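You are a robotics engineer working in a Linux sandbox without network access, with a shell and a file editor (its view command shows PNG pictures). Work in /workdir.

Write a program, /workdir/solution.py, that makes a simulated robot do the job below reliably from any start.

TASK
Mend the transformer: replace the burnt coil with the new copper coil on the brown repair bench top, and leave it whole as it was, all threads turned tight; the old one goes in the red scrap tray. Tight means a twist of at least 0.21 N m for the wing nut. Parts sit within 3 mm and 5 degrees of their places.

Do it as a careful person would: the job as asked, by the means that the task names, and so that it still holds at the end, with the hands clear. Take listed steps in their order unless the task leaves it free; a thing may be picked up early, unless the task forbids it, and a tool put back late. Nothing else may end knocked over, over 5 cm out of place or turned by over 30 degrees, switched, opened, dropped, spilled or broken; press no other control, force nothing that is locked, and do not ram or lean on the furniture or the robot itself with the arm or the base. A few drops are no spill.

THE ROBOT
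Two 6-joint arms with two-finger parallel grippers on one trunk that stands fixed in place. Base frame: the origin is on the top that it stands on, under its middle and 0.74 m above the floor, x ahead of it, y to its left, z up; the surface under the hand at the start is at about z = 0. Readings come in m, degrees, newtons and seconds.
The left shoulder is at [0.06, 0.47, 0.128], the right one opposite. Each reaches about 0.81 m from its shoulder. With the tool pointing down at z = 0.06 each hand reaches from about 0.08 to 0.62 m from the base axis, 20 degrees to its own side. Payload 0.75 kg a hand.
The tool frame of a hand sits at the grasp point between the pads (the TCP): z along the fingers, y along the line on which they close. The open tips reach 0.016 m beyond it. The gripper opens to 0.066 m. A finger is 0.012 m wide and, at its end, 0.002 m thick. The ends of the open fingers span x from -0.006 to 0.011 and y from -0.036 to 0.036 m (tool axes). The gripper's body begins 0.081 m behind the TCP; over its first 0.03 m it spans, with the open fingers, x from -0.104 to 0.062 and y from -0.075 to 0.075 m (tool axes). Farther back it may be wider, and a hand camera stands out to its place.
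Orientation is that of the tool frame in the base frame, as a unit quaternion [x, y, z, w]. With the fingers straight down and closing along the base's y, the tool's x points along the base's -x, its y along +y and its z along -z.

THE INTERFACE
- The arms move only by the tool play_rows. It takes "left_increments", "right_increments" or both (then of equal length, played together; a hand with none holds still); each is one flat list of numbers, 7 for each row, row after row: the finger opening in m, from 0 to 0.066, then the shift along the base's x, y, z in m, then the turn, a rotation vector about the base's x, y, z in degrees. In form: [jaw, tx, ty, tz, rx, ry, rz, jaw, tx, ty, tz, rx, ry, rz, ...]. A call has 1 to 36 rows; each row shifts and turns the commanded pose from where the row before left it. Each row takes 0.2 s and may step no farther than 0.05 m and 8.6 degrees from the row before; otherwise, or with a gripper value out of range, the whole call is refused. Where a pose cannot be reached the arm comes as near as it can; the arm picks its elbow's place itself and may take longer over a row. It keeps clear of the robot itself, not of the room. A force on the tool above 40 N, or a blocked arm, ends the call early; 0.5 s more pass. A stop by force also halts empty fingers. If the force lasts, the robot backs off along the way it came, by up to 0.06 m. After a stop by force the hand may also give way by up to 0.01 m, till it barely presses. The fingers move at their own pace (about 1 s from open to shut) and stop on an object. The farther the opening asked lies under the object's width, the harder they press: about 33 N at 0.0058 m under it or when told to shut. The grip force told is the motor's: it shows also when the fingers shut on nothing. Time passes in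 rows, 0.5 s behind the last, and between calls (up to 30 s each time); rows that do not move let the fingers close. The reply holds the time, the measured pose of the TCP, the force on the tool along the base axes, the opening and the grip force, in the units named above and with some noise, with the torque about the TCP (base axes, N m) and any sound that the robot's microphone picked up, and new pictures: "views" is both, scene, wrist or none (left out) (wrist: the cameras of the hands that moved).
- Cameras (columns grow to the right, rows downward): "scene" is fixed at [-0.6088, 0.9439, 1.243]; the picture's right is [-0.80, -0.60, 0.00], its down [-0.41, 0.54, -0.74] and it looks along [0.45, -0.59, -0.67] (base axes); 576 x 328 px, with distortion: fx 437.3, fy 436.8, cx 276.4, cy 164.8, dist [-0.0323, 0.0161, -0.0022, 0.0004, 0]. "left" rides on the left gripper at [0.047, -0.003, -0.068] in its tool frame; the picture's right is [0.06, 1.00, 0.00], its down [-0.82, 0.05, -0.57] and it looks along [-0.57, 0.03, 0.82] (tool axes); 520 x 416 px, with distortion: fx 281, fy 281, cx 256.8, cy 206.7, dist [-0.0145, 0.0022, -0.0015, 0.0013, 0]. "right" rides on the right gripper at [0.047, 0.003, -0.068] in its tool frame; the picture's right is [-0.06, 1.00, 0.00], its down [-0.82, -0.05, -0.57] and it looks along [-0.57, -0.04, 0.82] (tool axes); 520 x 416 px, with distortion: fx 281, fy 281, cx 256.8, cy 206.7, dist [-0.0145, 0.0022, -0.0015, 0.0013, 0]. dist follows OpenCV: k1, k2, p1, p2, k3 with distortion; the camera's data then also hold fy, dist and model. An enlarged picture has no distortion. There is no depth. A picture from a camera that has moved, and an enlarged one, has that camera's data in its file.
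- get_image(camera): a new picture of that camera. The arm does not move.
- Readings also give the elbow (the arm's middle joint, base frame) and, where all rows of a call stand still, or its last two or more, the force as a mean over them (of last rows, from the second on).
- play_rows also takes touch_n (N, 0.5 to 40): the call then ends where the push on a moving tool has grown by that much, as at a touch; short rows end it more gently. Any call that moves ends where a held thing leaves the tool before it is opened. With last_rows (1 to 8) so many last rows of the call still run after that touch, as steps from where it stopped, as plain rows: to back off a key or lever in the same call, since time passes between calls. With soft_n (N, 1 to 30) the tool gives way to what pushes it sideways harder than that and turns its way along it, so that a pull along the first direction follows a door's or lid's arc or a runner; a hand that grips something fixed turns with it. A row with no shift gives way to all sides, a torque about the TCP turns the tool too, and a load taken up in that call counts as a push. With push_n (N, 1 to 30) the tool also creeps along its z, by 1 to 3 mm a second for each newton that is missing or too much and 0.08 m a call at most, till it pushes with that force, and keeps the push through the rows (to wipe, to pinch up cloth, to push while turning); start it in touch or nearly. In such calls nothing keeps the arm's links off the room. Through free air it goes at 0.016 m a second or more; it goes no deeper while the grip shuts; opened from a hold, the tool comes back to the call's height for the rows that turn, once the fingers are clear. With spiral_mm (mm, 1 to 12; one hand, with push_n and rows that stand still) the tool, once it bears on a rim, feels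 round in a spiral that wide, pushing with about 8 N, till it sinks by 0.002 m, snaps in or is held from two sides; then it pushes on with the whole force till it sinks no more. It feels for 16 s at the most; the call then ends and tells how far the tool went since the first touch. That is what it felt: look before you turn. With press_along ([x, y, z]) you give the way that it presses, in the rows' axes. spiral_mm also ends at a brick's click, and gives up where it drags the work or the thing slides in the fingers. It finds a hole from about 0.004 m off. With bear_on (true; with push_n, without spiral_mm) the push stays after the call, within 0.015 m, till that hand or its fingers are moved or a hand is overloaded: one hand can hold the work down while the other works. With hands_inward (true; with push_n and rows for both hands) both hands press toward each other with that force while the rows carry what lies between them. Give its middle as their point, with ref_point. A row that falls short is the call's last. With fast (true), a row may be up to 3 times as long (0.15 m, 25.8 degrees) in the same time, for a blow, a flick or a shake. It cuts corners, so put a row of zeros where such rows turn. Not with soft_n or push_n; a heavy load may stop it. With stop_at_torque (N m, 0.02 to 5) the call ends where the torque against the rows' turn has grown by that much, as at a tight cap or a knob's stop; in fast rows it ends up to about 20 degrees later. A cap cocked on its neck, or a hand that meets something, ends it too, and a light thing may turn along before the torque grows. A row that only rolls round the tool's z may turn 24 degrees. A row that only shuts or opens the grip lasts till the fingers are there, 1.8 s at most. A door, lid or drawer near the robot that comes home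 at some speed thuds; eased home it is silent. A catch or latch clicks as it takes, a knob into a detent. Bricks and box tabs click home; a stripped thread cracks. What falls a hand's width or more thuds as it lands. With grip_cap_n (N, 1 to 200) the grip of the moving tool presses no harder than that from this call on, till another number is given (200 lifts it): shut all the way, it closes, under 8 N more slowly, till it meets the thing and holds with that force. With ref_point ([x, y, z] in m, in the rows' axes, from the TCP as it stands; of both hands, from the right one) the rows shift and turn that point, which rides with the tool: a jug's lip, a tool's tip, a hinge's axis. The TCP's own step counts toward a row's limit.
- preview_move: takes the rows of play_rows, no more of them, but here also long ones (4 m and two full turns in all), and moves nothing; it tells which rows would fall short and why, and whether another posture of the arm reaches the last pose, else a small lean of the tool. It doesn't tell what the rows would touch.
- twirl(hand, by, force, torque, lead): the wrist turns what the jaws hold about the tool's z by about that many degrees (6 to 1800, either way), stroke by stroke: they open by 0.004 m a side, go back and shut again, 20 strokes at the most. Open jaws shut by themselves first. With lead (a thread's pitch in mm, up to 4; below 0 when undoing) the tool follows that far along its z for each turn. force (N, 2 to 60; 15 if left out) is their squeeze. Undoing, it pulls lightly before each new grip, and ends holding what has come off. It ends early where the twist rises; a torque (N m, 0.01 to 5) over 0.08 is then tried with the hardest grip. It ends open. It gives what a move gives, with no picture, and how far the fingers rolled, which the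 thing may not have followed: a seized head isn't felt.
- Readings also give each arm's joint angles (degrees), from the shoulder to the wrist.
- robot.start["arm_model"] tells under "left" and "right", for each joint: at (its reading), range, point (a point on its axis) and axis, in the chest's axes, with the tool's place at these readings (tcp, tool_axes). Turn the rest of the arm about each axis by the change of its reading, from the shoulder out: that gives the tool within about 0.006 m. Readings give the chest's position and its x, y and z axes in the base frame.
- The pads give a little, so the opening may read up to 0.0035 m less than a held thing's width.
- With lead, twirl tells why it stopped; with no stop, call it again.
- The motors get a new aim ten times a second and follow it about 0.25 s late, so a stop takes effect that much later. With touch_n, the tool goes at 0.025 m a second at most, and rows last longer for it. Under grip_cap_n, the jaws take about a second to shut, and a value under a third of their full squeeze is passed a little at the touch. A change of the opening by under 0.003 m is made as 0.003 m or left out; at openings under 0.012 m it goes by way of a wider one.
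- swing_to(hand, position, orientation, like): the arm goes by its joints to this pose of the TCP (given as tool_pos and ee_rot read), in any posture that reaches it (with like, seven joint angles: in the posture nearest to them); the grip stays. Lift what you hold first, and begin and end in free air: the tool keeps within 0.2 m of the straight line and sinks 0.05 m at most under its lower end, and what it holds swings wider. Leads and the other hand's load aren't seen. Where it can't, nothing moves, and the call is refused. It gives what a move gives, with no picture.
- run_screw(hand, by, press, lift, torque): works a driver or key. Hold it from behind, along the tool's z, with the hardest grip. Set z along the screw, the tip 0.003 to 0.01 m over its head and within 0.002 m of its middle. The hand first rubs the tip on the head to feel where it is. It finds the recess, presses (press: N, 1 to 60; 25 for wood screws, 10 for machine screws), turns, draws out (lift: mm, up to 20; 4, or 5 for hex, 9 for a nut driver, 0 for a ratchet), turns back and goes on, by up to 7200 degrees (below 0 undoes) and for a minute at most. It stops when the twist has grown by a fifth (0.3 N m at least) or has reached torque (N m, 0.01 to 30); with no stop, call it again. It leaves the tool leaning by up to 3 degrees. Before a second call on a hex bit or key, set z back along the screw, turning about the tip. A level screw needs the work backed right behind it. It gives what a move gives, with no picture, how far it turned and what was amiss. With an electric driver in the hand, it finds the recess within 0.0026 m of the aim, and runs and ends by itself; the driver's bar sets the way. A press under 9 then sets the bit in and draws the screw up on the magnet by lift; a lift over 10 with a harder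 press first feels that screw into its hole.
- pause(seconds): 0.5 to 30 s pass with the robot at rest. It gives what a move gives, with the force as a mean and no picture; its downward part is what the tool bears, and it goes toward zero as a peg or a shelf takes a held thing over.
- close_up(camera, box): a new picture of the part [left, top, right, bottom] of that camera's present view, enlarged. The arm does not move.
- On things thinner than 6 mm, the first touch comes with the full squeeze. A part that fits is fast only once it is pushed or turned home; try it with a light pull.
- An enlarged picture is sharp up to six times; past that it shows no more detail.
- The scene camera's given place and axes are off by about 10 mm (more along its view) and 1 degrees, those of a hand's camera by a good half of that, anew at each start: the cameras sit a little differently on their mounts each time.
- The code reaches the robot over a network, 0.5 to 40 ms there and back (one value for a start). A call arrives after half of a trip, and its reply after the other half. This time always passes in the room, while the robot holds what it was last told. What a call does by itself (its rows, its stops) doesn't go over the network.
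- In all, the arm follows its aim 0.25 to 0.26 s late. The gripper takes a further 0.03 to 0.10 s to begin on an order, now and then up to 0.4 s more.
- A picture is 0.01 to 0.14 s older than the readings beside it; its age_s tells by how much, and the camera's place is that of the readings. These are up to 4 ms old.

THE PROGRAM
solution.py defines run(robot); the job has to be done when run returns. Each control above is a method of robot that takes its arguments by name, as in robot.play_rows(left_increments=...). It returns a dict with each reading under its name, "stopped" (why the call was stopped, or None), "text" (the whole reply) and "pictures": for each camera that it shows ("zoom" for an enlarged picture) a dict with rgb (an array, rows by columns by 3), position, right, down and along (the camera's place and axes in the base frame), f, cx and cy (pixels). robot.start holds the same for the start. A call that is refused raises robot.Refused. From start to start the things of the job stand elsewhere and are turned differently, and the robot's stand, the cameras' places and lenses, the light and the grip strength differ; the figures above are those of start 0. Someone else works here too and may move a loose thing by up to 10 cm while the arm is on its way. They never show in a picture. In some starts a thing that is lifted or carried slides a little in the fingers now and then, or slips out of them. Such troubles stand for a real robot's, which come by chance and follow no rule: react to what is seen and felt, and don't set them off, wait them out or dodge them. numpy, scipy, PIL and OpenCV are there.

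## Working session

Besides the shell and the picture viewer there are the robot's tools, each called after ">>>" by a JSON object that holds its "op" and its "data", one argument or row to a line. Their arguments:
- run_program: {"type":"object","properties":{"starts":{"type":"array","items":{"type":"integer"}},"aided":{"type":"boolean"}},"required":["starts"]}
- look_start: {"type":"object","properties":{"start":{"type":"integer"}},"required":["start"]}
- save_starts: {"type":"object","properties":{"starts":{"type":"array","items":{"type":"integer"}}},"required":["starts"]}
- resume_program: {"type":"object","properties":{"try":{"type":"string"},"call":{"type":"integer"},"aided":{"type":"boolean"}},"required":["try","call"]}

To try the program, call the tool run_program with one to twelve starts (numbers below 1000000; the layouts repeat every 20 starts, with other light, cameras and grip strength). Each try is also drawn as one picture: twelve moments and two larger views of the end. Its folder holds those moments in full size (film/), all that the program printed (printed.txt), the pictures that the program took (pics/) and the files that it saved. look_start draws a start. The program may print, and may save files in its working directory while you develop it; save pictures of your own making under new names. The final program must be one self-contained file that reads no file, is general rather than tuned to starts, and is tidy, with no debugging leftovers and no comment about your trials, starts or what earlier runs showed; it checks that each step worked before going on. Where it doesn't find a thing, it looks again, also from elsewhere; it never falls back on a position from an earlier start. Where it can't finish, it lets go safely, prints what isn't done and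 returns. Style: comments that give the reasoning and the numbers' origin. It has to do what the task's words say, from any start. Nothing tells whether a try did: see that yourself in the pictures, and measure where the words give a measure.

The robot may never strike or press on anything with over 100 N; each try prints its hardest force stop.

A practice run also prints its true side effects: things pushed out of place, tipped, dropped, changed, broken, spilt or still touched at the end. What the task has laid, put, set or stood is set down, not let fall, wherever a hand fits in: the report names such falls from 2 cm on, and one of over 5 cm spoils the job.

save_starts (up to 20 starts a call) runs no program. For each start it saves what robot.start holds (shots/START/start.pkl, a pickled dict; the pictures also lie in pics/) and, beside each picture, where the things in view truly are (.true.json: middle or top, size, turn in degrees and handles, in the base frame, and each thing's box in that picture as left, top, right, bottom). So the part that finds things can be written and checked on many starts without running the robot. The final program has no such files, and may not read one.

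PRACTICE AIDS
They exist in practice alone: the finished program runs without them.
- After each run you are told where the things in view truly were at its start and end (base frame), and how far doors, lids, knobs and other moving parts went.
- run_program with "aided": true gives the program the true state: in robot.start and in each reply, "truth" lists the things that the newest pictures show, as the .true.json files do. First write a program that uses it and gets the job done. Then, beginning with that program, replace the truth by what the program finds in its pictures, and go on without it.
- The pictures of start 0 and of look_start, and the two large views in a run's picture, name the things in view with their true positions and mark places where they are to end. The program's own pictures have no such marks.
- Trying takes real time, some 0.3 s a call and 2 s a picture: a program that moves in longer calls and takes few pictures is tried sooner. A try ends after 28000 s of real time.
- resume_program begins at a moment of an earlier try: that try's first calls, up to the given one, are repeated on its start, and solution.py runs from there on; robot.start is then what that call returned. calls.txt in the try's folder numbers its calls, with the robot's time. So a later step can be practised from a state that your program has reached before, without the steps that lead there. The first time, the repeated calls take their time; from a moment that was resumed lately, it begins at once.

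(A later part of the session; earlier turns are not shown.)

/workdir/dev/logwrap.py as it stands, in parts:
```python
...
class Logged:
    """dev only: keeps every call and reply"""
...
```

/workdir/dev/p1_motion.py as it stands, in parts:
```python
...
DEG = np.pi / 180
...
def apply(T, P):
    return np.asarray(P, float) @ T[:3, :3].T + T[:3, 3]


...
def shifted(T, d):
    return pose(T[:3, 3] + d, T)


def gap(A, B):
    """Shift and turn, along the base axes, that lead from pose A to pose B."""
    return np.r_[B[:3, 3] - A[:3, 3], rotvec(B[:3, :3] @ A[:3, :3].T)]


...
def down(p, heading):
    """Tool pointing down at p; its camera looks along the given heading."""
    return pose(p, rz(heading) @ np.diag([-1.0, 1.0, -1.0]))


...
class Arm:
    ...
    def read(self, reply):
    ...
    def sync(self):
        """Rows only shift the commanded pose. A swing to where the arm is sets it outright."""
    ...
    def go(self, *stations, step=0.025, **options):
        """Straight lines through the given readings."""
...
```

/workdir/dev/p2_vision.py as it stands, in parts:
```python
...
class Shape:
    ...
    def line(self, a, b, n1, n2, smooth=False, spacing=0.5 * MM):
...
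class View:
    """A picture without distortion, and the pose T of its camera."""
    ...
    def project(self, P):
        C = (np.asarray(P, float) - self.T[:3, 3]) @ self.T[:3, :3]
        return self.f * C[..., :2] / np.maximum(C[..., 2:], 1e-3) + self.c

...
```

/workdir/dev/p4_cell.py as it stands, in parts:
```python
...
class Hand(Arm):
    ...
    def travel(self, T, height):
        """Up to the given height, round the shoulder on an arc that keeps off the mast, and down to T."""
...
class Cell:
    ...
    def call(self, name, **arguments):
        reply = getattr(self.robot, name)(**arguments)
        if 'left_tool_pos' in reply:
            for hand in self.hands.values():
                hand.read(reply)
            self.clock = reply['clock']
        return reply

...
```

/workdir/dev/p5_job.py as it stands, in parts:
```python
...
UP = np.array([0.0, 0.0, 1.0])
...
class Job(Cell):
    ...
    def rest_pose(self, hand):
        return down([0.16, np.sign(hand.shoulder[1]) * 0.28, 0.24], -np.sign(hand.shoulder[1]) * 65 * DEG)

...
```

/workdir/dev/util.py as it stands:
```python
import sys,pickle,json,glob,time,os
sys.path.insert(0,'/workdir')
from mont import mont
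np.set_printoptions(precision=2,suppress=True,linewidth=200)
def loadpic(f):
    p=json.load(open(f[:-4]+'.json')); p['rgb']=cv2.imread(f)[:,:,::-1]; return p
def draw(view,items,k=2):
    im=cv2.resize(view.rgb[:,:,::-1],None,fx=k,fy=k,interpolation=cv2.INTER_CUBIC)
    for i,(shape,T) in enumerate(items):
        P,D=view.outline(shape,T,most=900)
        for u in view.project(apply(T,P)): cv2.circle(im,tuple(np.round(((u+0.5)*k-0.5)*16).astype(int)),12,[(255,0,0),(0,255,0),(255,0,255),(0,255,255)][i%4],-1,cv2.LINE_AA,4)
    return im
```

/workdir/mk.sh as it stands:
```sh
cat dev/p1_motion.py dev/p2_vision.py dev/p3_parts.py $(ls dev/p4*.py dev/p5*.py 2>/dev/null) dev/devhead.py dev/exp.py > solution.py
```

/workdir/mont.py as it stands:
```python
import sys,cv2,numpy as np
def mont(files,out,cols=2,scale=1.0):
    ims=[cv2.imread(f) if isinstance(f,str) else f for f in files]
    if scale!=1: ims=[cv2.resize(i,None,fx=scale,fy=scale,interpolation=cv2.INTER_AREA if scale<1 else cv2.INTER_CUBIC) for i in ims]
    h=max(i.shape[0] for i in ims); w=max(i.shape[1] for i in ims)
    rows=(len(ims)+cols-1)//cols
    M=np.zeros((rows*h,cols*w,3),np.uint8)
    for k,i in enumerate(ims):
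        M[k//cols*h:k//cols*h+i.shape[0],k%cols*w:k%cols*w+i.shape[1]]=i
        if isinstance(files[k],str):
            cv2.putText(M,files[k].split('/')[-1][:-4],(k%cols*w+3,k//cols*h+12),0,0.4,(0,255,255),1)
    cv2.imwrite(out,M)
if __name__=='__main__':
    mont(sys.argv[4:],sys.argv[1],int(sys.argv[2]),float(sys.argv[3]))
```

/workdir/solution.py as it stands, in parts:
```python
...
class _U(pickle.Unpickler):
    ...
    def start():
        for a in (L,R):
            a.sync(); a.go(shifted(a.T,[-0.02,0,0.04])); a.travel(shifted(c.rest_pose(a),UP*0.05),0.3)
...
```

```bash
cd /workdir && cut -c1-220 runs/018_start3/printed.txt | grep -v "   core" | head -150
```

```text
== checkpoint start call 6 t 12.1
[10 15] mount 0.9533071206099312 pose 0.7733183226885034 [-1.39  4.79 -2.6  -1.15 -2.22  2.37]
[12 20] pose 0.7443963768755589 [ 0.74 -0.13  0.77  0.17  0.25 -0.06]
[14 28] pose 0.7625503651632245 [ 0.25  0.09  0.13 -0.15  0.55  0.27]
== checkpoint calR call 14 t 27.9
[17 30]    see wing nut 0.61 n320 [ 0.15  0.07 -0.08 -0.13  0.22 -0.12] off seat [-0.07  0.15 -0.08 -0.22 -0.13 -0.12]
[19 34]    met -0.2 1
[20 37] stroke 164 None w 0.0313 F [ 0.1 -0.9 -1. ] T -0.1 [ 0.07  0.18 -0.1   0.23 -0.19 -0.16]
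[23 40]    see wing nut 0.58 n325 [ 0.05  0.   -0.1   0.01  0.49  0.13] off seat [ -0.     0.05   0.27  -0.08   0.7  164.48]
[25 43]    met -1.6 1
[26 45] stroke 179 None w 0.0316 F [0.5 1.2 0.6] T -0.11 [-0.02  0.04  1.02  0.17  0.17  0.09]
[29 48]    see wing nut 0.59 n359 [ 0.12 -0.06 -0.12 -0.02  0.33  0.02] off seat [  0.06   0.12   0.65  -0.32  -0.07 -16.48]
[30 50]    met -2.7 0
[31 52] stroke 181 None w 0.0316 F [-0.2 -0.6 -0.1] T -0.06 [-0.54  0.29  1.23  0.15  0.07 -0.79]
[34 55]    see wing nut 0.59 n360 [-0.01  0.    0.21 -0.04  0.37  0.38] off seat [ -0.    -0.01   1.36  -0.13   0.52 164.57]
[36 58]    met -1.6 1
[37 61] stroke 179 None w 0.0313 F [-0.5  2.8  0.5] T -0.06 [-0.57  0.13 -0.43 -0.24  0.39  0.11]
[40 63]    see wing nut 0.59 n366 [ 0.08 -0.05 -0.12  0.01  0.45  0.55] off seat [  0.05   0.08   1.73  -0.45  -0.06 -15.62]
[41 65]    met -1.6 0
[42 68] stroke 180 None w 0.0313 F [0.6 2.3 0.5] T -0.05 [ 0.39  0.02 -0.05 -0.3   0.2  -0.8 ]
[45 70]    see wing nut 0.60 n368 [ 0.11 -0.05 -0.1   0.    0.49 -0.15] off seat [  0.05   0.11   2.13  -0.09   0.7  164.58]
[46 72]    met -1.0 0
[47 75] stroke 179 None w 0.0316 F [  0.6  -4.5 -11.5] T -0.05 [ 0.14 -0.    0.49 -0.31  0.32 -0.29]
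[50 77]    see wing nut 0.59 n369 [ 0.07 -0.05  0.11 -0.01  0.4   0.37] off seat [  0.05   0.07   2.74  -0.39  -0.06 -16.07]
[52 80]    met -2.1 1
[53 83] stroke 180 None w 0.0316 F [1.1 7.  1.5] T -0.05 [-0.23  0.16  1.35 -0.45  0.56 -0.04]
[56 86]    see wing nut 0.59 n369 [ 0.07 -0.03 -0.02 -0.05  0.44  0.3 ] off seat [  0.03   0.07   3.22  -0.16   0.62 163.99]
[57 87]    met -2.2 0
[58 90] stroke 180 None w 0.0316 F [ 0.9 -2.3 -0.7] T -0.04 [ 0.19  0.24  1.52 -0.49  0.25 -0.8 ]
[61 93]    see wing nut 0.59 n369 [ 0.04 -0.02  0.05 -0.04  0.52  0.06] off seat [  0.02   0.04   3.77  -0.51  -0.11 -15.56]
[62 94]    met -1.8 0
[63 97] stroke 179 None w 0.0316 F [ 1.2  3.2 -0.7] T -0.07 [-0.14  0.19  1.39 -0.42  0.32 -0.41]
[66 100]    see wing nut 0.58 n368 [ 0.04 -0.01  0.   -0.02  0.48  0.28] off seat [  0.01   0.04   4.27  -0.12   0.68 163.89]
[68 103]    met -2.1 1
[69 105] stroke 179 None w 0.0313 F [-0.8  1.3 -0.6] T -0.02 [-0.63  0.39 -0.02 -1.04  0.42  0.37]
[70 106]    tug -0.011898809089527784 [ 2.8  8.3 -7.9]
[74 110]    see wing nut 0.59 n369 [ 0.03 -0.02 -0.01  0.01  0.48  0.31] off seat [  0.02   0.03   4.76  -0.48  -0.06 -16.39]
[75 112]    met -1.7 0
[76 114] stroke 180 None w 0.0316 F [ 0.  -0.2  1.2] T -0.06 [-0.08  0.25  0.97 -0.96  0.4  -0.47]
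[77 116]    tug 0.008048197809085167 [  1.    5.4 -12.3]
[81 119]    see wing nut 0.58 n369 [ 0.06 -0.04 -0.07 -0.    0.5   0.65] off seat [  0.04   0.06   5.19  -0.1    0.72 164.73]
[83 122]    met -1.0 1
[84 125] stroke 180 None w 0.0316 F [0.  1.6 0.5] T -0.03 [ 0.31  0.34  1.46 -1.02  0.09 -0.1 ]
[85 126]    tug 0.0009411755817478884 [  2.8   7.3 -12.7]
[89 130]    see wing nut 0.57 n369 [ 0.08 -0.03 -0.03 -0.05  0.51 -0.59] off seat [  0.03   0.08   5.66  -0.5   -0.12 -15.96]
[91 133]    met -1.1 1
[92 135] stroke 179 None w 0.0316 F [ 0.5 -0.3 -3.7] T 0.01 [ 0.04  0.11  0.54 -0.9   0.05  0.23]
[93 137]    tug 8.78741337297384 [-0.2 -1.1 -3.7]
[94 138] lifted None [ 0.49 -0.03 16.43  0.08 -0.1   0.04] lead [ 0.08 -0.65  0.39  0.07 -0.95  0.16] F [ 0.1 -0.1 -0.9] J [ 0.   -0.36 -0.29 -0.01  0.   -0.  ]
[96 138]    load 0.72 n512 [-0.73 -0.42  0.18 -0.59 -0.8  -0.22] in hand [-0.65  0.03  0.41 -0.65 -0.62  0.47]
== checkpoint nutR call 96 t 138.4
[99 145]    load 0.73 n509 [ 0.   -0.01  0.04  0.06 -0.07 -0.01] in hand [-0.62  0.04  0.36 -0.61 -0.54  0.48]
[103 152]    dip from 6.3 went 6.0 [-0.6 -0.8 -1.8]
[104 153]    dip from 0.2 went 0.9 [-1.1 -4.   5.6]
[109 157]    see wing nut 0.62 n350 [-0.67 -1.84  0.63  2.42 -1.3   0.01]
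== checkpoint parkR call 109 t 157.3
[114 164] mount 0.965950226698872 pose 0.7659367281925926 [-2.48 -6.31 -5.22 -0.71 -0.25  3.03]
[116 169] pose 0.7703189046498683 [-0.21  0.19  1.63  0.17  0.06 -0.04]
[118 177] pose 0.7724112842079685 [ 0.65  0.1   0.34 -0.16  0.15  0.25]
== checkpoint calL call 118 t 177.1
[121 180]    see wing nut 0.69 n311 [-0.35 -0.14 -0.32  0.01 -0.57  0.01] off seat [ 0.14 -0.35 -0.32  0.57  0.    0.01]
[124 185]    met 0.1 2
[125 188] stroke 192 None w 0.0313 F [-1.3  3.1 -5.9] T 0.0 [ 0.07 -0.02 -0.24  0.33  0.86 -0.4 ]
[128 190]    see wing nut 0.70 n358 [-0.17 -0.14  0.35  0.57 -0.95  0.1 ] off seat [   0.14   -0.17    0.56   -0.67    1.49 -167.8 ]
[128 190]    met -0.7 0
[129 194] stroke 178 None w 0.0313 F [-0.7  0.2 -4.9] T -0.07 [-0.3  -0.37 -0.45  0.42  0.74  0.61]
[132 197]    see wing nut 0.70 n361 [-0.15 -0.16  0.04  0.64 -0.94  0.47] off seat [ 0.16 -0.16  1.1   1.    0.54 10.25]
[133 198]    met -3.2 0
[134 201] stroke 181 None w 0.0313 F [ 0.6  0.3 -0.6] T -0.02 [-0.11 -0.35  0.06  0.44  0.62 -0.36]
[137 204]    see wing nut 0.70 n369 [-0.15 -0.17  0.05  0.62 -0.96  0.24] off seat [   0.17   -0.16    1.65   -0.76    1.51 -168.45]
[138 206]    met -1.7 0
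[139 208] stroke 179 None w 0.0316 F [-0.3  0.  -3.6] T -0.07 [ 0.1  -0.07  0.23  0.51  0.56 -0.23]
[142 211]    see wing nut 0.71 n369 [-0.23 -0.2  -0.11  0.61 -0.89  0.74] off seat [ 0.2  -0.23  2.03  0.95  0.51 11.75]
[143 213]    met -1.6 0
[144 216] stroke 179 None w 0.0316 F [ 0.4 -1.6  0.1] T 0.0 [-0.03 -0.25  0.94  0.47  0.82 -0.19]
[147 218]    see wing nut 0.71 n367 [-0.18 -0.18  0.13  0.73 -0.94 -0.07] off seat [   0.17   -0.18    2.66   -0.92    1.51 -168.91]
[148 220]    met -1.8 0
[149 222] stroke 180 None w 0.0316 F [-0.5  2.2 -4.4] T -0.01 [-0.37 -0.62  0.93  0.41  0.93 -0.5 ]
[152 225]    see wing nut 0.71 n368 [-0.16 -0.21  0.    0.7  -0.92  0.13] off seat [ 0.21 -0.16  3.16  0.99  0.6  11.48]
[154 228]    met -2.0 1
[155 231] stroke 180 None w 0.0316 F [ 0.2 -3.6 -0.1] T -0.04 [-0.22 -0.29  1.34  0.52  0.68 -0.07]
[158 233]    see wing nut 0.71 n369 [-0.2  -0.2  -0.11  0.73 -0.9  -0.04] off seat [   0.2    -0.2     3.56   -0.93    1.44 -168.64]
[159 235]    met -1.8 0
[160 238] stroke 180 None w 0.0316 F [-1.4  2.6 -4.8] T -0.04 [-0.05  0.01  1.69  0.5   0.85 -0.57]
[163 240]    see wing nut 0.70 n368 [-0.21 -0.19  0.03  0.6  -0.89  0.4 ] off seat [ 0.19 -0.21  4.09  0.95  0.49 12.2 ]
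[166 245]    met -1.1 2
[167 247] stroke 179 None w 0.0316 F [ 0.9 -4.9  0.1] T -0.03 [-0.62 -0.55  0.91  0.3   0.95 -0.11]
[168 249]    tug -0.0004235776612515618 [ 1.1 -5.1 -8.6]
[172 252]    see wing nut 0.70 n367 [-0.19 -0.21  0.02  0.63 -0.91 -0.13] off seat [   0.21   -0.2     4.6    -0.77    1.44 -168.71]
[175 257]    met -1.1 2
[176 260] stroke 181 None w 0.0313 F [-1.   0.1  0.1] T -0.04 [-1.35 -0.71 -0.07  0.25  1.17 -0.44]
[177 261]    tug 0.00511263112709659 [-0.7  1.6 -7.8]
[181 264]    see wing nut 0.71 n370 [-0.23 -0.24 -0.02  0.68 -0.84 -0.42] off seat [ 0.23 -0.24  5.08  0.91  0.58 11.44]
[183 267]    met -1.6 1
[184 270] stroke 179 None w 0.0316 F [1.2 0.3 0. ] T -0.07 [ 0.02 -0.38  1.32  0.29  0.95  0.1 ]
[185 272]    tug 0.0977075731100896 [ -0.5   7.1 -14.9]
[189 275]    see wing nut 0.71 n369 [-0.22  0.19  0.03  0.49 -0.86  0.69] off seat [  -0.19   -0.22    5.61   -0.58    1.35 -168.61]
[191 278]    met -1.5 1
[192 281] stroke 180 None w 0.0316 F [ 1.1 -1.5  0.8] T -0.01 [0.74 0.17 1.82 0.42 0.9  0.21]
[193 282]    tug 6.4994200703893945 [-1.   3.2 -3.7]
[194 284] lifted None [-0.51 -0.35 16.92  0.03  0.2  -0.06] lead [ 0.08 -1.07  0.35 -0.09 -0.78  0.2 ] F [ 0.2  1.1 -0.9] J [-0.   -0.44 -0.3   0.   -0.   -0.  ]
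[196 284]    load 0.66 n484 [-0.05  0.96  0.09  0.06  0.76 -0.09] in hand [ 0.42 -0.09  1.7  -0.13  0.08  0.52]
== checkpoint nutL call 196 t 283.7
[199 291]    load 0.72 n484 [-0.01 -0.1  -0.15  0.29  0.21 -0.1 ] in hand [ 0.26 -0.13  1.85  0.07 -0.21  0.62]
[203 298]    dip from 7.0 went 7.7 [-0.6 -0.1 -3.9]
[204 300]    dip from -0.7 went 0.7 [ 0.7 -3.4 10.7]
[209 304]    see wing nut 0.73 n341 [-0.06  1.73  0.1  -1.99 -0.08 -0.1 ]
== checkpoint parkL call 209 t 303.9
[213 313]    see clamp channel 0.82 n575 [-0.   -0.05  0.12  0.06  0.01 -0.02] off seat [ 0.05 -0.    0.12 -0.01  0.06 -0.02]
[216 315]    see clamp channel 0.82 n583 [-0.02  0.12 -0.15 -0.15  0.02 -0.02] off seat [-0.07 -0.02 -0.03 -0.03 -0.09 -0.04]
[220 322] gripped clamp channel 2 0.0348 32.2 [-0.39 -0.88  1.65 -0.54 -0.12  0.04]
[221 325] lifted None [ 0.74  1.41 33.38 -0.06 -0.08  0.09] lead [ 0.03 -1.57  0.65  0.04 -1.01  0.17] F [ 0.4  0.1 -4.2] J [ 0.   -0.45 -0.29 -0.01  0.    0.  ]
[223 325]    load 0.75 n573 [-0.43 -0.94 -0.33  1.17 -0.25 -0.15] in hand [ 0.3  -0.1   1.96  0.14  1.71  0.2 ]
== checkpoint chan call 223 t 324.7
[226 332]    load 0.85 n574 [-3.74  0.66 -0.89 -0.1  -0.96  0.15] in hand [-3.71 -0.12  2.77  0.21  0.74  0.05]
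[228 336]    dip from 7.6 went 5.6 [-2.1  0.9 -3.8]
[229 338]    dip from 2.0 went 3.1 [-1.1 -1.2 -2. ]
[230 340]    dip from -1.1 went 0.2 [-1.5  2.3  3.4]
[235 344]    see clamp channel 0.96 n603 [-0.07  0.26 -0.64  0.76  1.73 -0.07]
== checkpoint parkC call 235 t 343.6
[238 352]    see laminated bar 0.87 n577 [-0.06  0.57 -0.51 -0.12 -0.05 -0.01] off seat [-0.57 -0.06 -0.51  0.05 -0.12 -0.01]
[241 354]    see laminated bar 0.85 n572 [-0.05  0.44 -0.1  -0.15 -0.02 -0.02] off seat [-1.01 -0.1  -0.61  0.07 -0.27 -0.03]
[249 366] gripped laminated bar 6 0.0278 26.6 [ 0.14 -0.18  0.85 -0.28  0.3  -0.1 ]
[250 368] lifted None [ 1.34  0.75 28.71  0.16 -0.01  0.03] lead [ 0.24 -1.84  0.1  -0.01 -0.85  0.14] F [ 2.9 10.4 -3.8] J [ 0.   -0.45 -0.29 -0.01  0.    0.  ]
[252 368]    load 0.84 n587 [ 0.04  0.47  0.08  0.22 -0.02 -0.08] in hand [-0.61 -0.1   0.77  0.32  0.49 -0.02]
== checkpoint bar call 252 t 368.5
[255 376]    load 0.88 n588 [-5.4   0.91 -0.63 -0.34 -1.95  0.05] in hand [-6.52 -0.1   1.21  0.31 -1.48 -0.08]
[257 380]    dip from 8.8 went 4.1 [ 1.7 -3.9 -7.7]
[258 382]    dip from 4.6 went 3.4 [ 0.  -2.4 -7.7]
[259 384]    dip from 1.1 went 0.9 [ 4.8 -4.9  1.4]
[264 388]    see laminated bar 0.87 n589 [ 2.78 -1.76 -2.31  1.54 -0.18 -0.27]
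== checkpoint parkB call 264 t 387.6
[268 400]    see burnt coil 0.82 n1015 [-0.11 -0.01  0.18  0.01  0.11  0.07] off seat [ 0.   -0.11  0.18 -0.11  0.01  0.07]
[273 405]    see burnt coil 0.83 n1068 [-0.05  0.02 -0.14 -0.01  0.08  0.03] off seat [-0.02 -0.17  0.04 -0.19  0.01  0.1 ]
[276 410] gripped burnt coil 1 0.0516 26.4 [ 0.11  0.16 -0.5  -0.01 -0.15  0.09]
[277 414] lifted None [-0.57 -1.24 69.28 -0.3   0.    0.14] lead [-0.01 -1.57  0.11  0.09 -0.84 -0.09] F [ 0.9 -3.6 -2.3] J [-0.   -0.52 -0.32  0.   -0.02  0.  ]
[279 414]    load 0.72 n1535 [ 0.09 -0.02  0.4   0.07  0.05 -0.03] in hand [-1.89  0.01 -0.6   0.21 -6.07  0.11]
== checkpoint burnt call 279 t 413.7
[282 420]    load 0.76 n1540 [-0.    0.08  0.06  0.02  0.    0.01] in hand [-1.82  0.01 -0.65  0.22 -6.1   0.09]
[285 425]    dip from 11.3 went 5.8 [-1.7  0.4 -6.1]
[286 427]    dip from 5.6 went 0.7 [-1.2  4.2  2.3]
[291 431]    see burnt coil 0.82 n1368 [ 0.04 -0.03 -0.25 -1.39 -1.15  0.27]
== checkpoint tray call 291 t 430.7
[295 439]    see new coil 0.09 n1244 [-11.25  15.5    2.51  -0.54  -0.24  -1.45]
Traceback (most recent call last):
  File "solution.py", line 1160, in run
    f(); c.step+=1; checkpoint(c,name)
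    ~^^
  File "solution.py", line 1142, in <lambda>
    ('new',lambda:c.take(R,c.new)),('fitN',lambda:(c.fit_on(R),c.let_go(R),c.see(R,c.new))),
```

View /workdir/runs/018_start3/film.png

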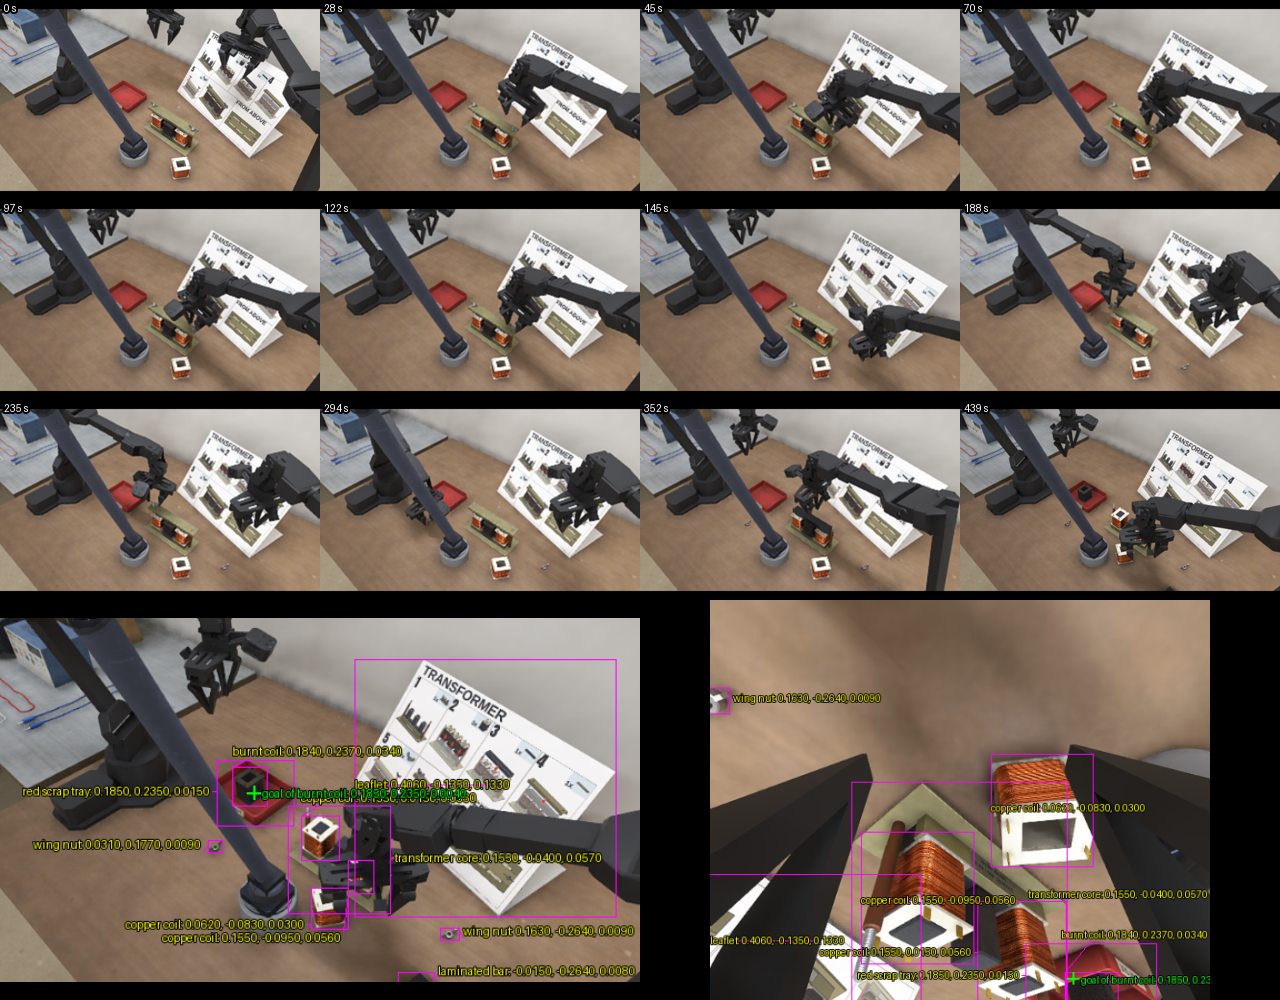

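```bash
cd /workdir && ls runs/018_start3/*.jpg | tail -22 | tr '\n' ' '; python3 mont.py /tmp/m.png 2 0.9 runs/018_start3/v0{223,235,238,252,273,279}_*.jpg; ls runs/018_start3/pics | tail -30 | tr '\n' ' '
```

```text
runs/018_start3/v0172_see.jpg runs/018_start3/v0181_see.jpg runs/018_start3/v0189_see.jpg runs/018_start3/v0196_load.jpg runs/018_start3/v0199_load.jpg runs/018_start3/v0209_see.jpg runs/018_start3/v0213_see.jpg runs/018_start3/v0216_see.jpg runs/018_start3/v0223_load.jpg runs/018_start3/v0226_load.jpg runs/018_start3/v0235_see.jpg runs/018_start3/v0238_see.jpg runs/018_start3/v0241_see.jpg runs/018_start3/v0252_load.jpg runs/018_start3/v0255_load.jpg runs/018_start3/v0264_see.jpg runs/018_start3/v0268_see.jpg runs/018_start3/v0273_see.jpg runs/018_start3/v0279_load.jpg runs/018_start3/v0282_load.jpg runs/018_start3/v0291_see.jpg runs/018_start3/v0295_see.jpg 293_zoom.json 293_zoom.png 301_right.json 301_right.png 302_zoom.json 302_zoom.png 306_left.json 306_left.png 307_zoom.json 307_zoom.png 311_left.json 311_left.png 312_zoom.json 312_zoom.png 317_left.json 317_left.png 318_zoom.json 318_zoom.png 320_left.json 320_left.png 321_zoom.json 321_zoom.png 330_left.json 330_left.png 331_zoom.json 331_zoom.png 334_right.json 334_right.png 335_zoom.json 335_zoom.png 
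```

View /tmp/m.png

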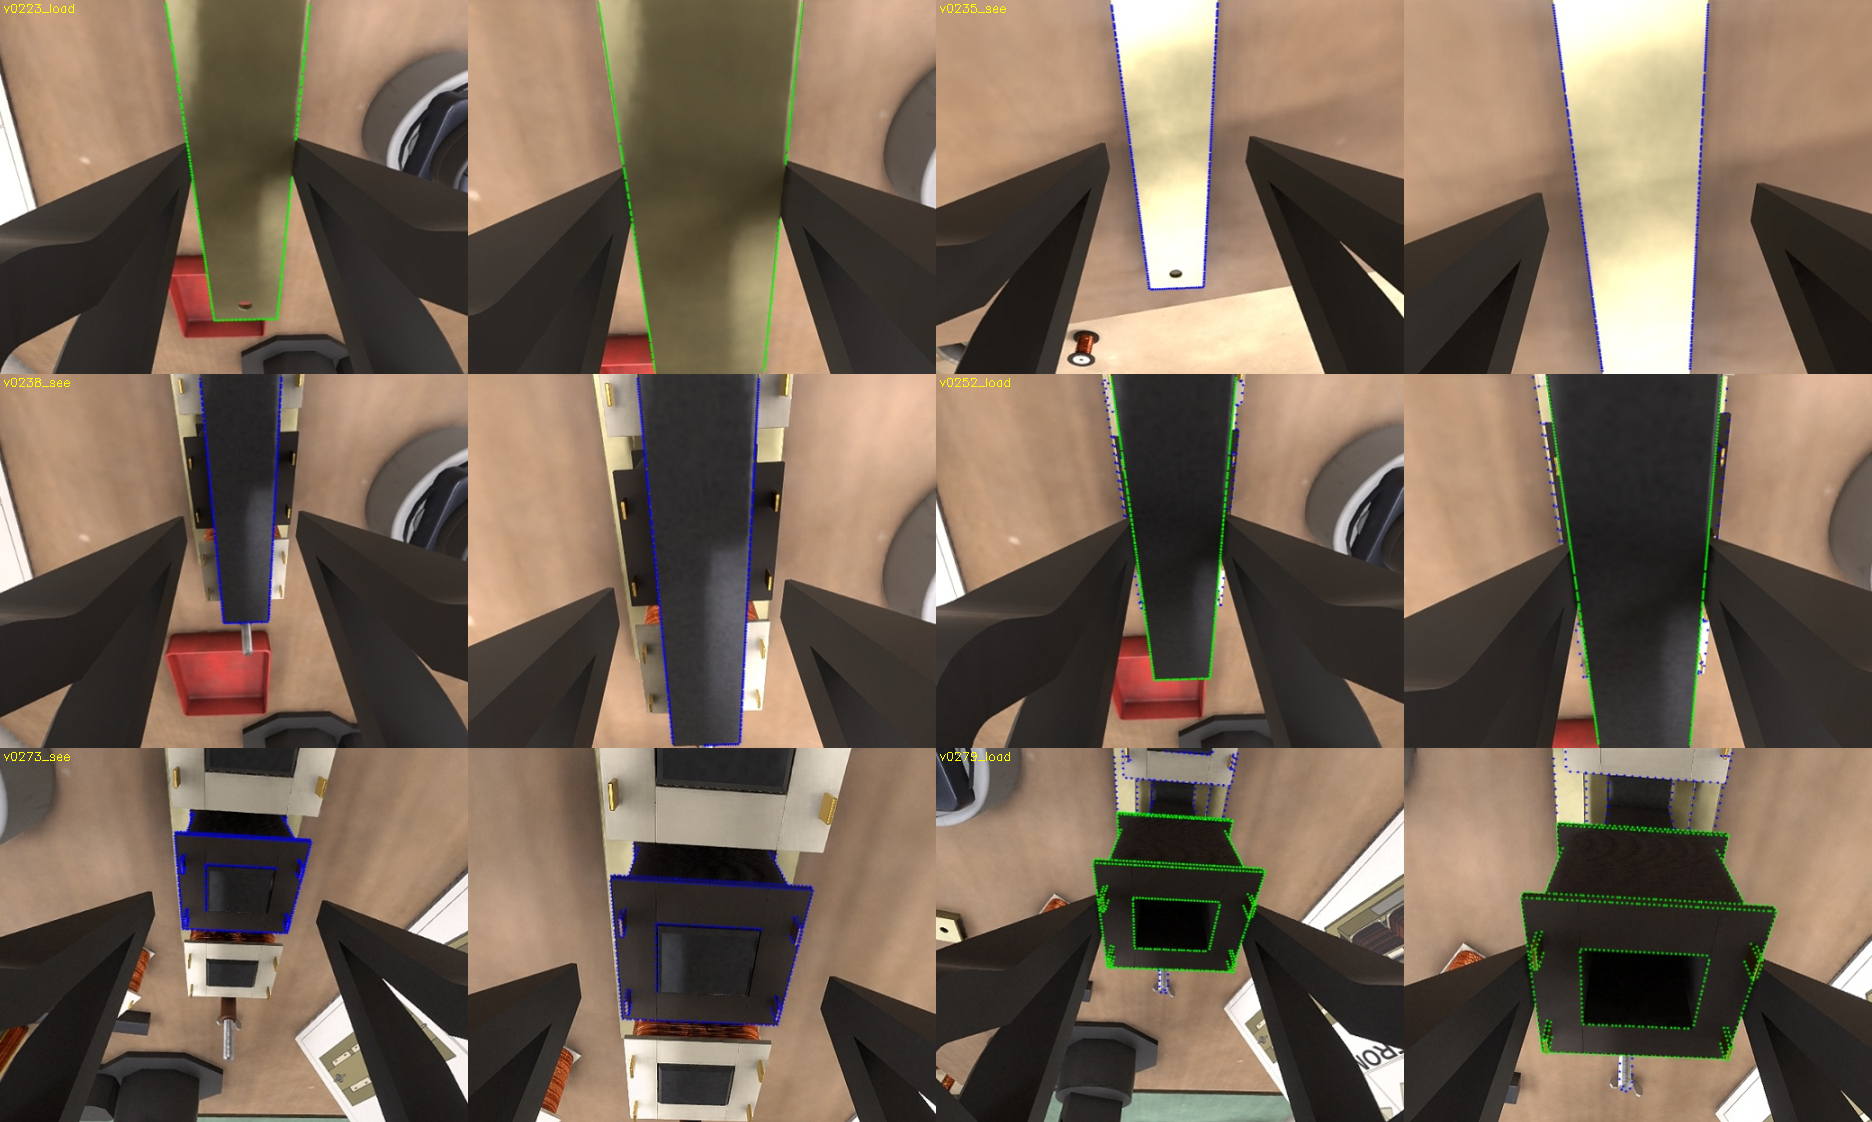

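```bash
cd /workdir && cp dev/exp.py dev/exp_job.py && cat > dev/exp.py <<'E'

def run(robot):
    robot=Logged(robot); c=Job(robot); c.clock=0; c.sv=View(robot.start['pictures']['scene'])
    L,R=c.hands['left'],c.hands['right']
    for a in (L,R):
        a.sync(); a.go(shifted(a.T,[-0.02,0,0.04])); a.travel(shifted(c.rest_pose(a),UP*0.05),0.3)
    out=[]
    def shot(name,cam,point,times):
        v=c.sv; half=v.size/times/2; m=np.clip(v.project(point),half,v.size-half)
        r=c.call('close_up',camera='scene',box=[float(x) for x in np.r_[m-half,m+half]])
        out.append((name,r['pictures']['zoom'],R.T.copy(),L.T.copy()))
    for h in (0,90,135,180):
        R.travel(down([0.1,-0.2,0.16],h*DEG),0.2); shot('h%d'%h,'scene',[0.1,-0.2,0.25],2.5)
    shot('mast','scene',[0,0,0.1],2.5)
    R.travel(down([0.062,-0.15,0.2],54*DEG),0.2)
    for p,h in (([0.062,-0.083,0.057],54),([0.062,-0.083,0.057],144),([0.0,-0.07,0.057],90),([0.0,-0.1,0.057],90),([0.0,-0.13,0.057],90),([-0.1,-0.07,0.15],90),([0.16,-0.38,0.057],90),([0.06,-0.33,0.057],90),([0.06,-0.33,0.057],0)):
        T=down(p,h*DEG); A=shifted(T,[0,0,0.2-p[2]])
        rows=[np.r_[0.066,gap(R.command,A)],np.r_[0.066,gap(A,T)]]
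        flat=[float(x) for row in rows for x in (row[0],*row[1:4],*np.degrees(row[4:7]))]
        r=robot.preview_move(right_increments=flat); print(p,h,r['text'],{k:v for k,v in r.items() if k not in('text','pictures','truth')})
    pickle.dump(out,open('out.pkl','wb'))
E
sh mk.sh
```

```text
(no output)
```

>>> {"op": "run_program", "data": {
  "starts": [3]
}}

```text
start 3: the program ran to its end; ended at 36 s after 25 calls; force stops 0; side effects: none; picture: runs/019_start3/film.png
truly, at the start (base frame, m): copper coil middle [0.155, 0.015, 0.056], turned -90.0 degrees; copper coil middle [0.052, -0.159, 0.03], turned -130.0 degrees; copper coil middle [0.155, -0.095, 0.056], turned -90.0 degrees; laminated bar middle [0.155, -0.04, 0.088], turned -90.0 degrees; clamp channel middle [0.155, -0.04, 0.093], turned -90.0 degrees; wing nut middle [0.155, 0.046, 0.107], turned -90.0 degrees; wing nut middle [0.155, -0.126, 0.107], turned -90.0 degrees; burnt coil middle [0.155, -0.04, 0.056], turned -90.0 degrees; red scrap tray top [0.185, 0.235, 0.004], turned -90.0 degrees; leaflet middle [0.406, -0.135, 0.133], turned -106.0 degrees; red scrap tray middle [0.185, 0.235, 0.015], turned -90.0 degrees; transformer core middle [0.155, -0.04, 0.057], turned -90.0 degrees
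truly, at the end (base frame, m): copper coil middle [0.155, 0.015, 0.056], turned -90.0 degrees; copper coil middle [0.052, -0.159, 0.03], turned -130.0 degrees; copper coil middle [0.155, -0.095, 0.056], turned -90.0 degrees; laminated bar middle [0.155, -0.04, 0.088], turned -90.0 degrees; clamp channel middle [0.155, -0.04, 0.093], turned -90.0 degrees; wing nut middle [0.155, 0.046, 0.107], turned -90.0 degrees; wing nut middle [0.155, -0.126, 0.107], turned -90.0 degrees; burnt coil middle [0.155, -0.04, 0.056], turned -90.0 degrees; red scrap tray top [0.185, 0.235, 0.004], turned -90.0 degrees; transformer core middle [0.155, -0.04, 0.057], turned -90.0 degrees; red scrap tray middle [0.185, 0.235, 0.015], turned -90.0 degrees; leaflet middle [0.406, -0.135, 0.133], turned -106.0 degrees
 turned by [-11.0, 11.0, 0.0] degrees about the base axes)"}
[0.0, -0.1, 0.057] 90 right hand would fall short: row 2 (row 2: the arm would meet the robot's body; short by 0.07 m and 0.0 degrees; no clear posture reaches the last pose from here; it does with the tool turned by [0.0, 15.0, 0.0] degrees about the base axes) {'stopped': None, 'right hand would fall short': "row 2 (row 2: the arm would meet the robot's body; short by 0.07 m and 0.0 degrees; no clear posture reaches the last pose from here; it does with the tool turned by [0.0, 15.0, 0.0] degrees about the base axes)"}
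[0.0, -0.13, 0.057] 90 right hand would fall short: row 2 (row 2: the arm would meet the robot's body; short by 0.009 m and 0.0 degrees; no clear posture reaches the last pose from here; it does with the tool turned by [0.0, 15.0, 0.0] degrees about the base axes) {'stopped': None, 'right hand would fall short': "row 2 (row 2: the arm would meet the robot's body; short by 0.009 m and 0.0 degrees; no clear posture reaches the last pose from here; it does with the tool turned by [0.0, 15.0, 0.0] degrees about the base axes)"}
[-0.1, -0.07, 0.15] 90 right hand would fall short: row 1, 2 (row 1: the arm would meet the robot's body; short by 0.061 m and 12.0 degrees; no clear posture reaches the last pose from here; it does with the tool turned by [0.0, -15.0, 0.0] degrees about the base axes) {'stopped': None, 'right hand would fall short': "row 1, 2 (row 1: the arm would meet the robot's body; short by 0.061 m and 12.0 degrees; no clear posture reaches the last pose from here; it does with the tool turned by [0.0, -15.0, 0.0] degrees about the base axes)"}
[0.16, -0.38, 0.057] 90 right hand would fall short: row 2 (row 2: the arm would meet the robot's body; short by 0.047 m and 0.0 degrees; no clear posture reaches the last pose from here) {'stopped': None, 'right hand would fall short': "row 2 (row 2: the arm would meet the robot's body; short by 0.047 m and 0.0 degrees; no clear posture reaches the last pose from here)"}
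[0.06, -0.33, 0.057] 90 every row is in reach {'stopped': None, 'every row is in reach': ''}
[0.06, -0.33, 0.057] 0 right hand would fall short: row 2 (row 2: the arm would meet the robot's body; short by 0.052 m and 0.0 degrees; no clear posture reaches the last pose from here) {'stopped': None, 'right hand would fall short': "row 2 (row 2: the arm would meet the robot's body; short by 0.052 m and 0.0 degrees; no clear posture reaches the last pose from here)"}
```

```bash
cd /workdir && cut -c1-260 runs/019_start3/printed.txt | head -4; cat > dev/t7.py <<'E'
exec(open('/workdir/dev/p1_motion.py').read()); exec(open('/workdir/dev/p2_vision.py').read()); exec(open('/workdir/dev/p3_parts.py').read()); exec(open('/workdir/dev/util.py').read())
out=pickle.load(open('runs/019_start3/out.pkl','rb'))
ims=[]
for name,p,R,L in out:
    v=View(p); k=1.6; im=cv2.resize(v.rgb[:,:,::-1],None,fx=k,fy=k,interpolation=cv2.INTER_CUBIC)
    def ln(a,b,col):
        u=v.project(np.array([a,b]))*k; cv2.line(im,tuple(u[0].astype(int)),tuple(u[1].astype(int)),col,1,cv2.LINE_AA)
    if name!='mast':
        for z in (-0.081,):
            c=[apply(R,[x,y,z]) for x,y in ((-.104,-.075),(.062,-.075),(.062,.075),(-.104,.075))]
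            for i in range(4): ln(c[i-1],c[i],(0,255,0))
        ln(apply(R,[0,0,.016]),apply(R,[0,0,-.2]),(255,0,0)); ln(apply(R,[0,0,0]),apply(R,[.047,0,-.068]),(0,0,255))
    ims.append(im)
mont(ims,'/tmp/m.png',2)
E
python3 dev/t7.py
```

```text
[0.062, -0.083, 0.057] 54 every row is in reach {'stopped': None, 'every row is in reach': ''}
[0.062, -0.083, 0.057] 144 right hand would fall short: row 2 (row 2: the arm would meet the robot's body; short by 0.048 m and 0.0 degrees; no clear posture reaches the last pose from here; it does with the tool turned by [12.0, -9.0, 0.0] degrees about the b
[0.0, -0.07, 0.057] 90 right hand would fall short: row 2 (row 2: the arm would meet the robot's body; short by 0.061 m and 0.0 degrees; no clear posture reaches the last pose from here; it does with the tool turned by [-11.0, 11.0, 0.0] degrees about the base
[0.0, -0.1, 0.057] 90 right hand would fall short: row 2 (row 2: the arm would meet the robot's body; short by 0.07 m and 0.0 degrees; no clear posture reaches the last pose from here; it does with the tool turned by [0.0, 15.0, 0.0] degrees about the base axe
```

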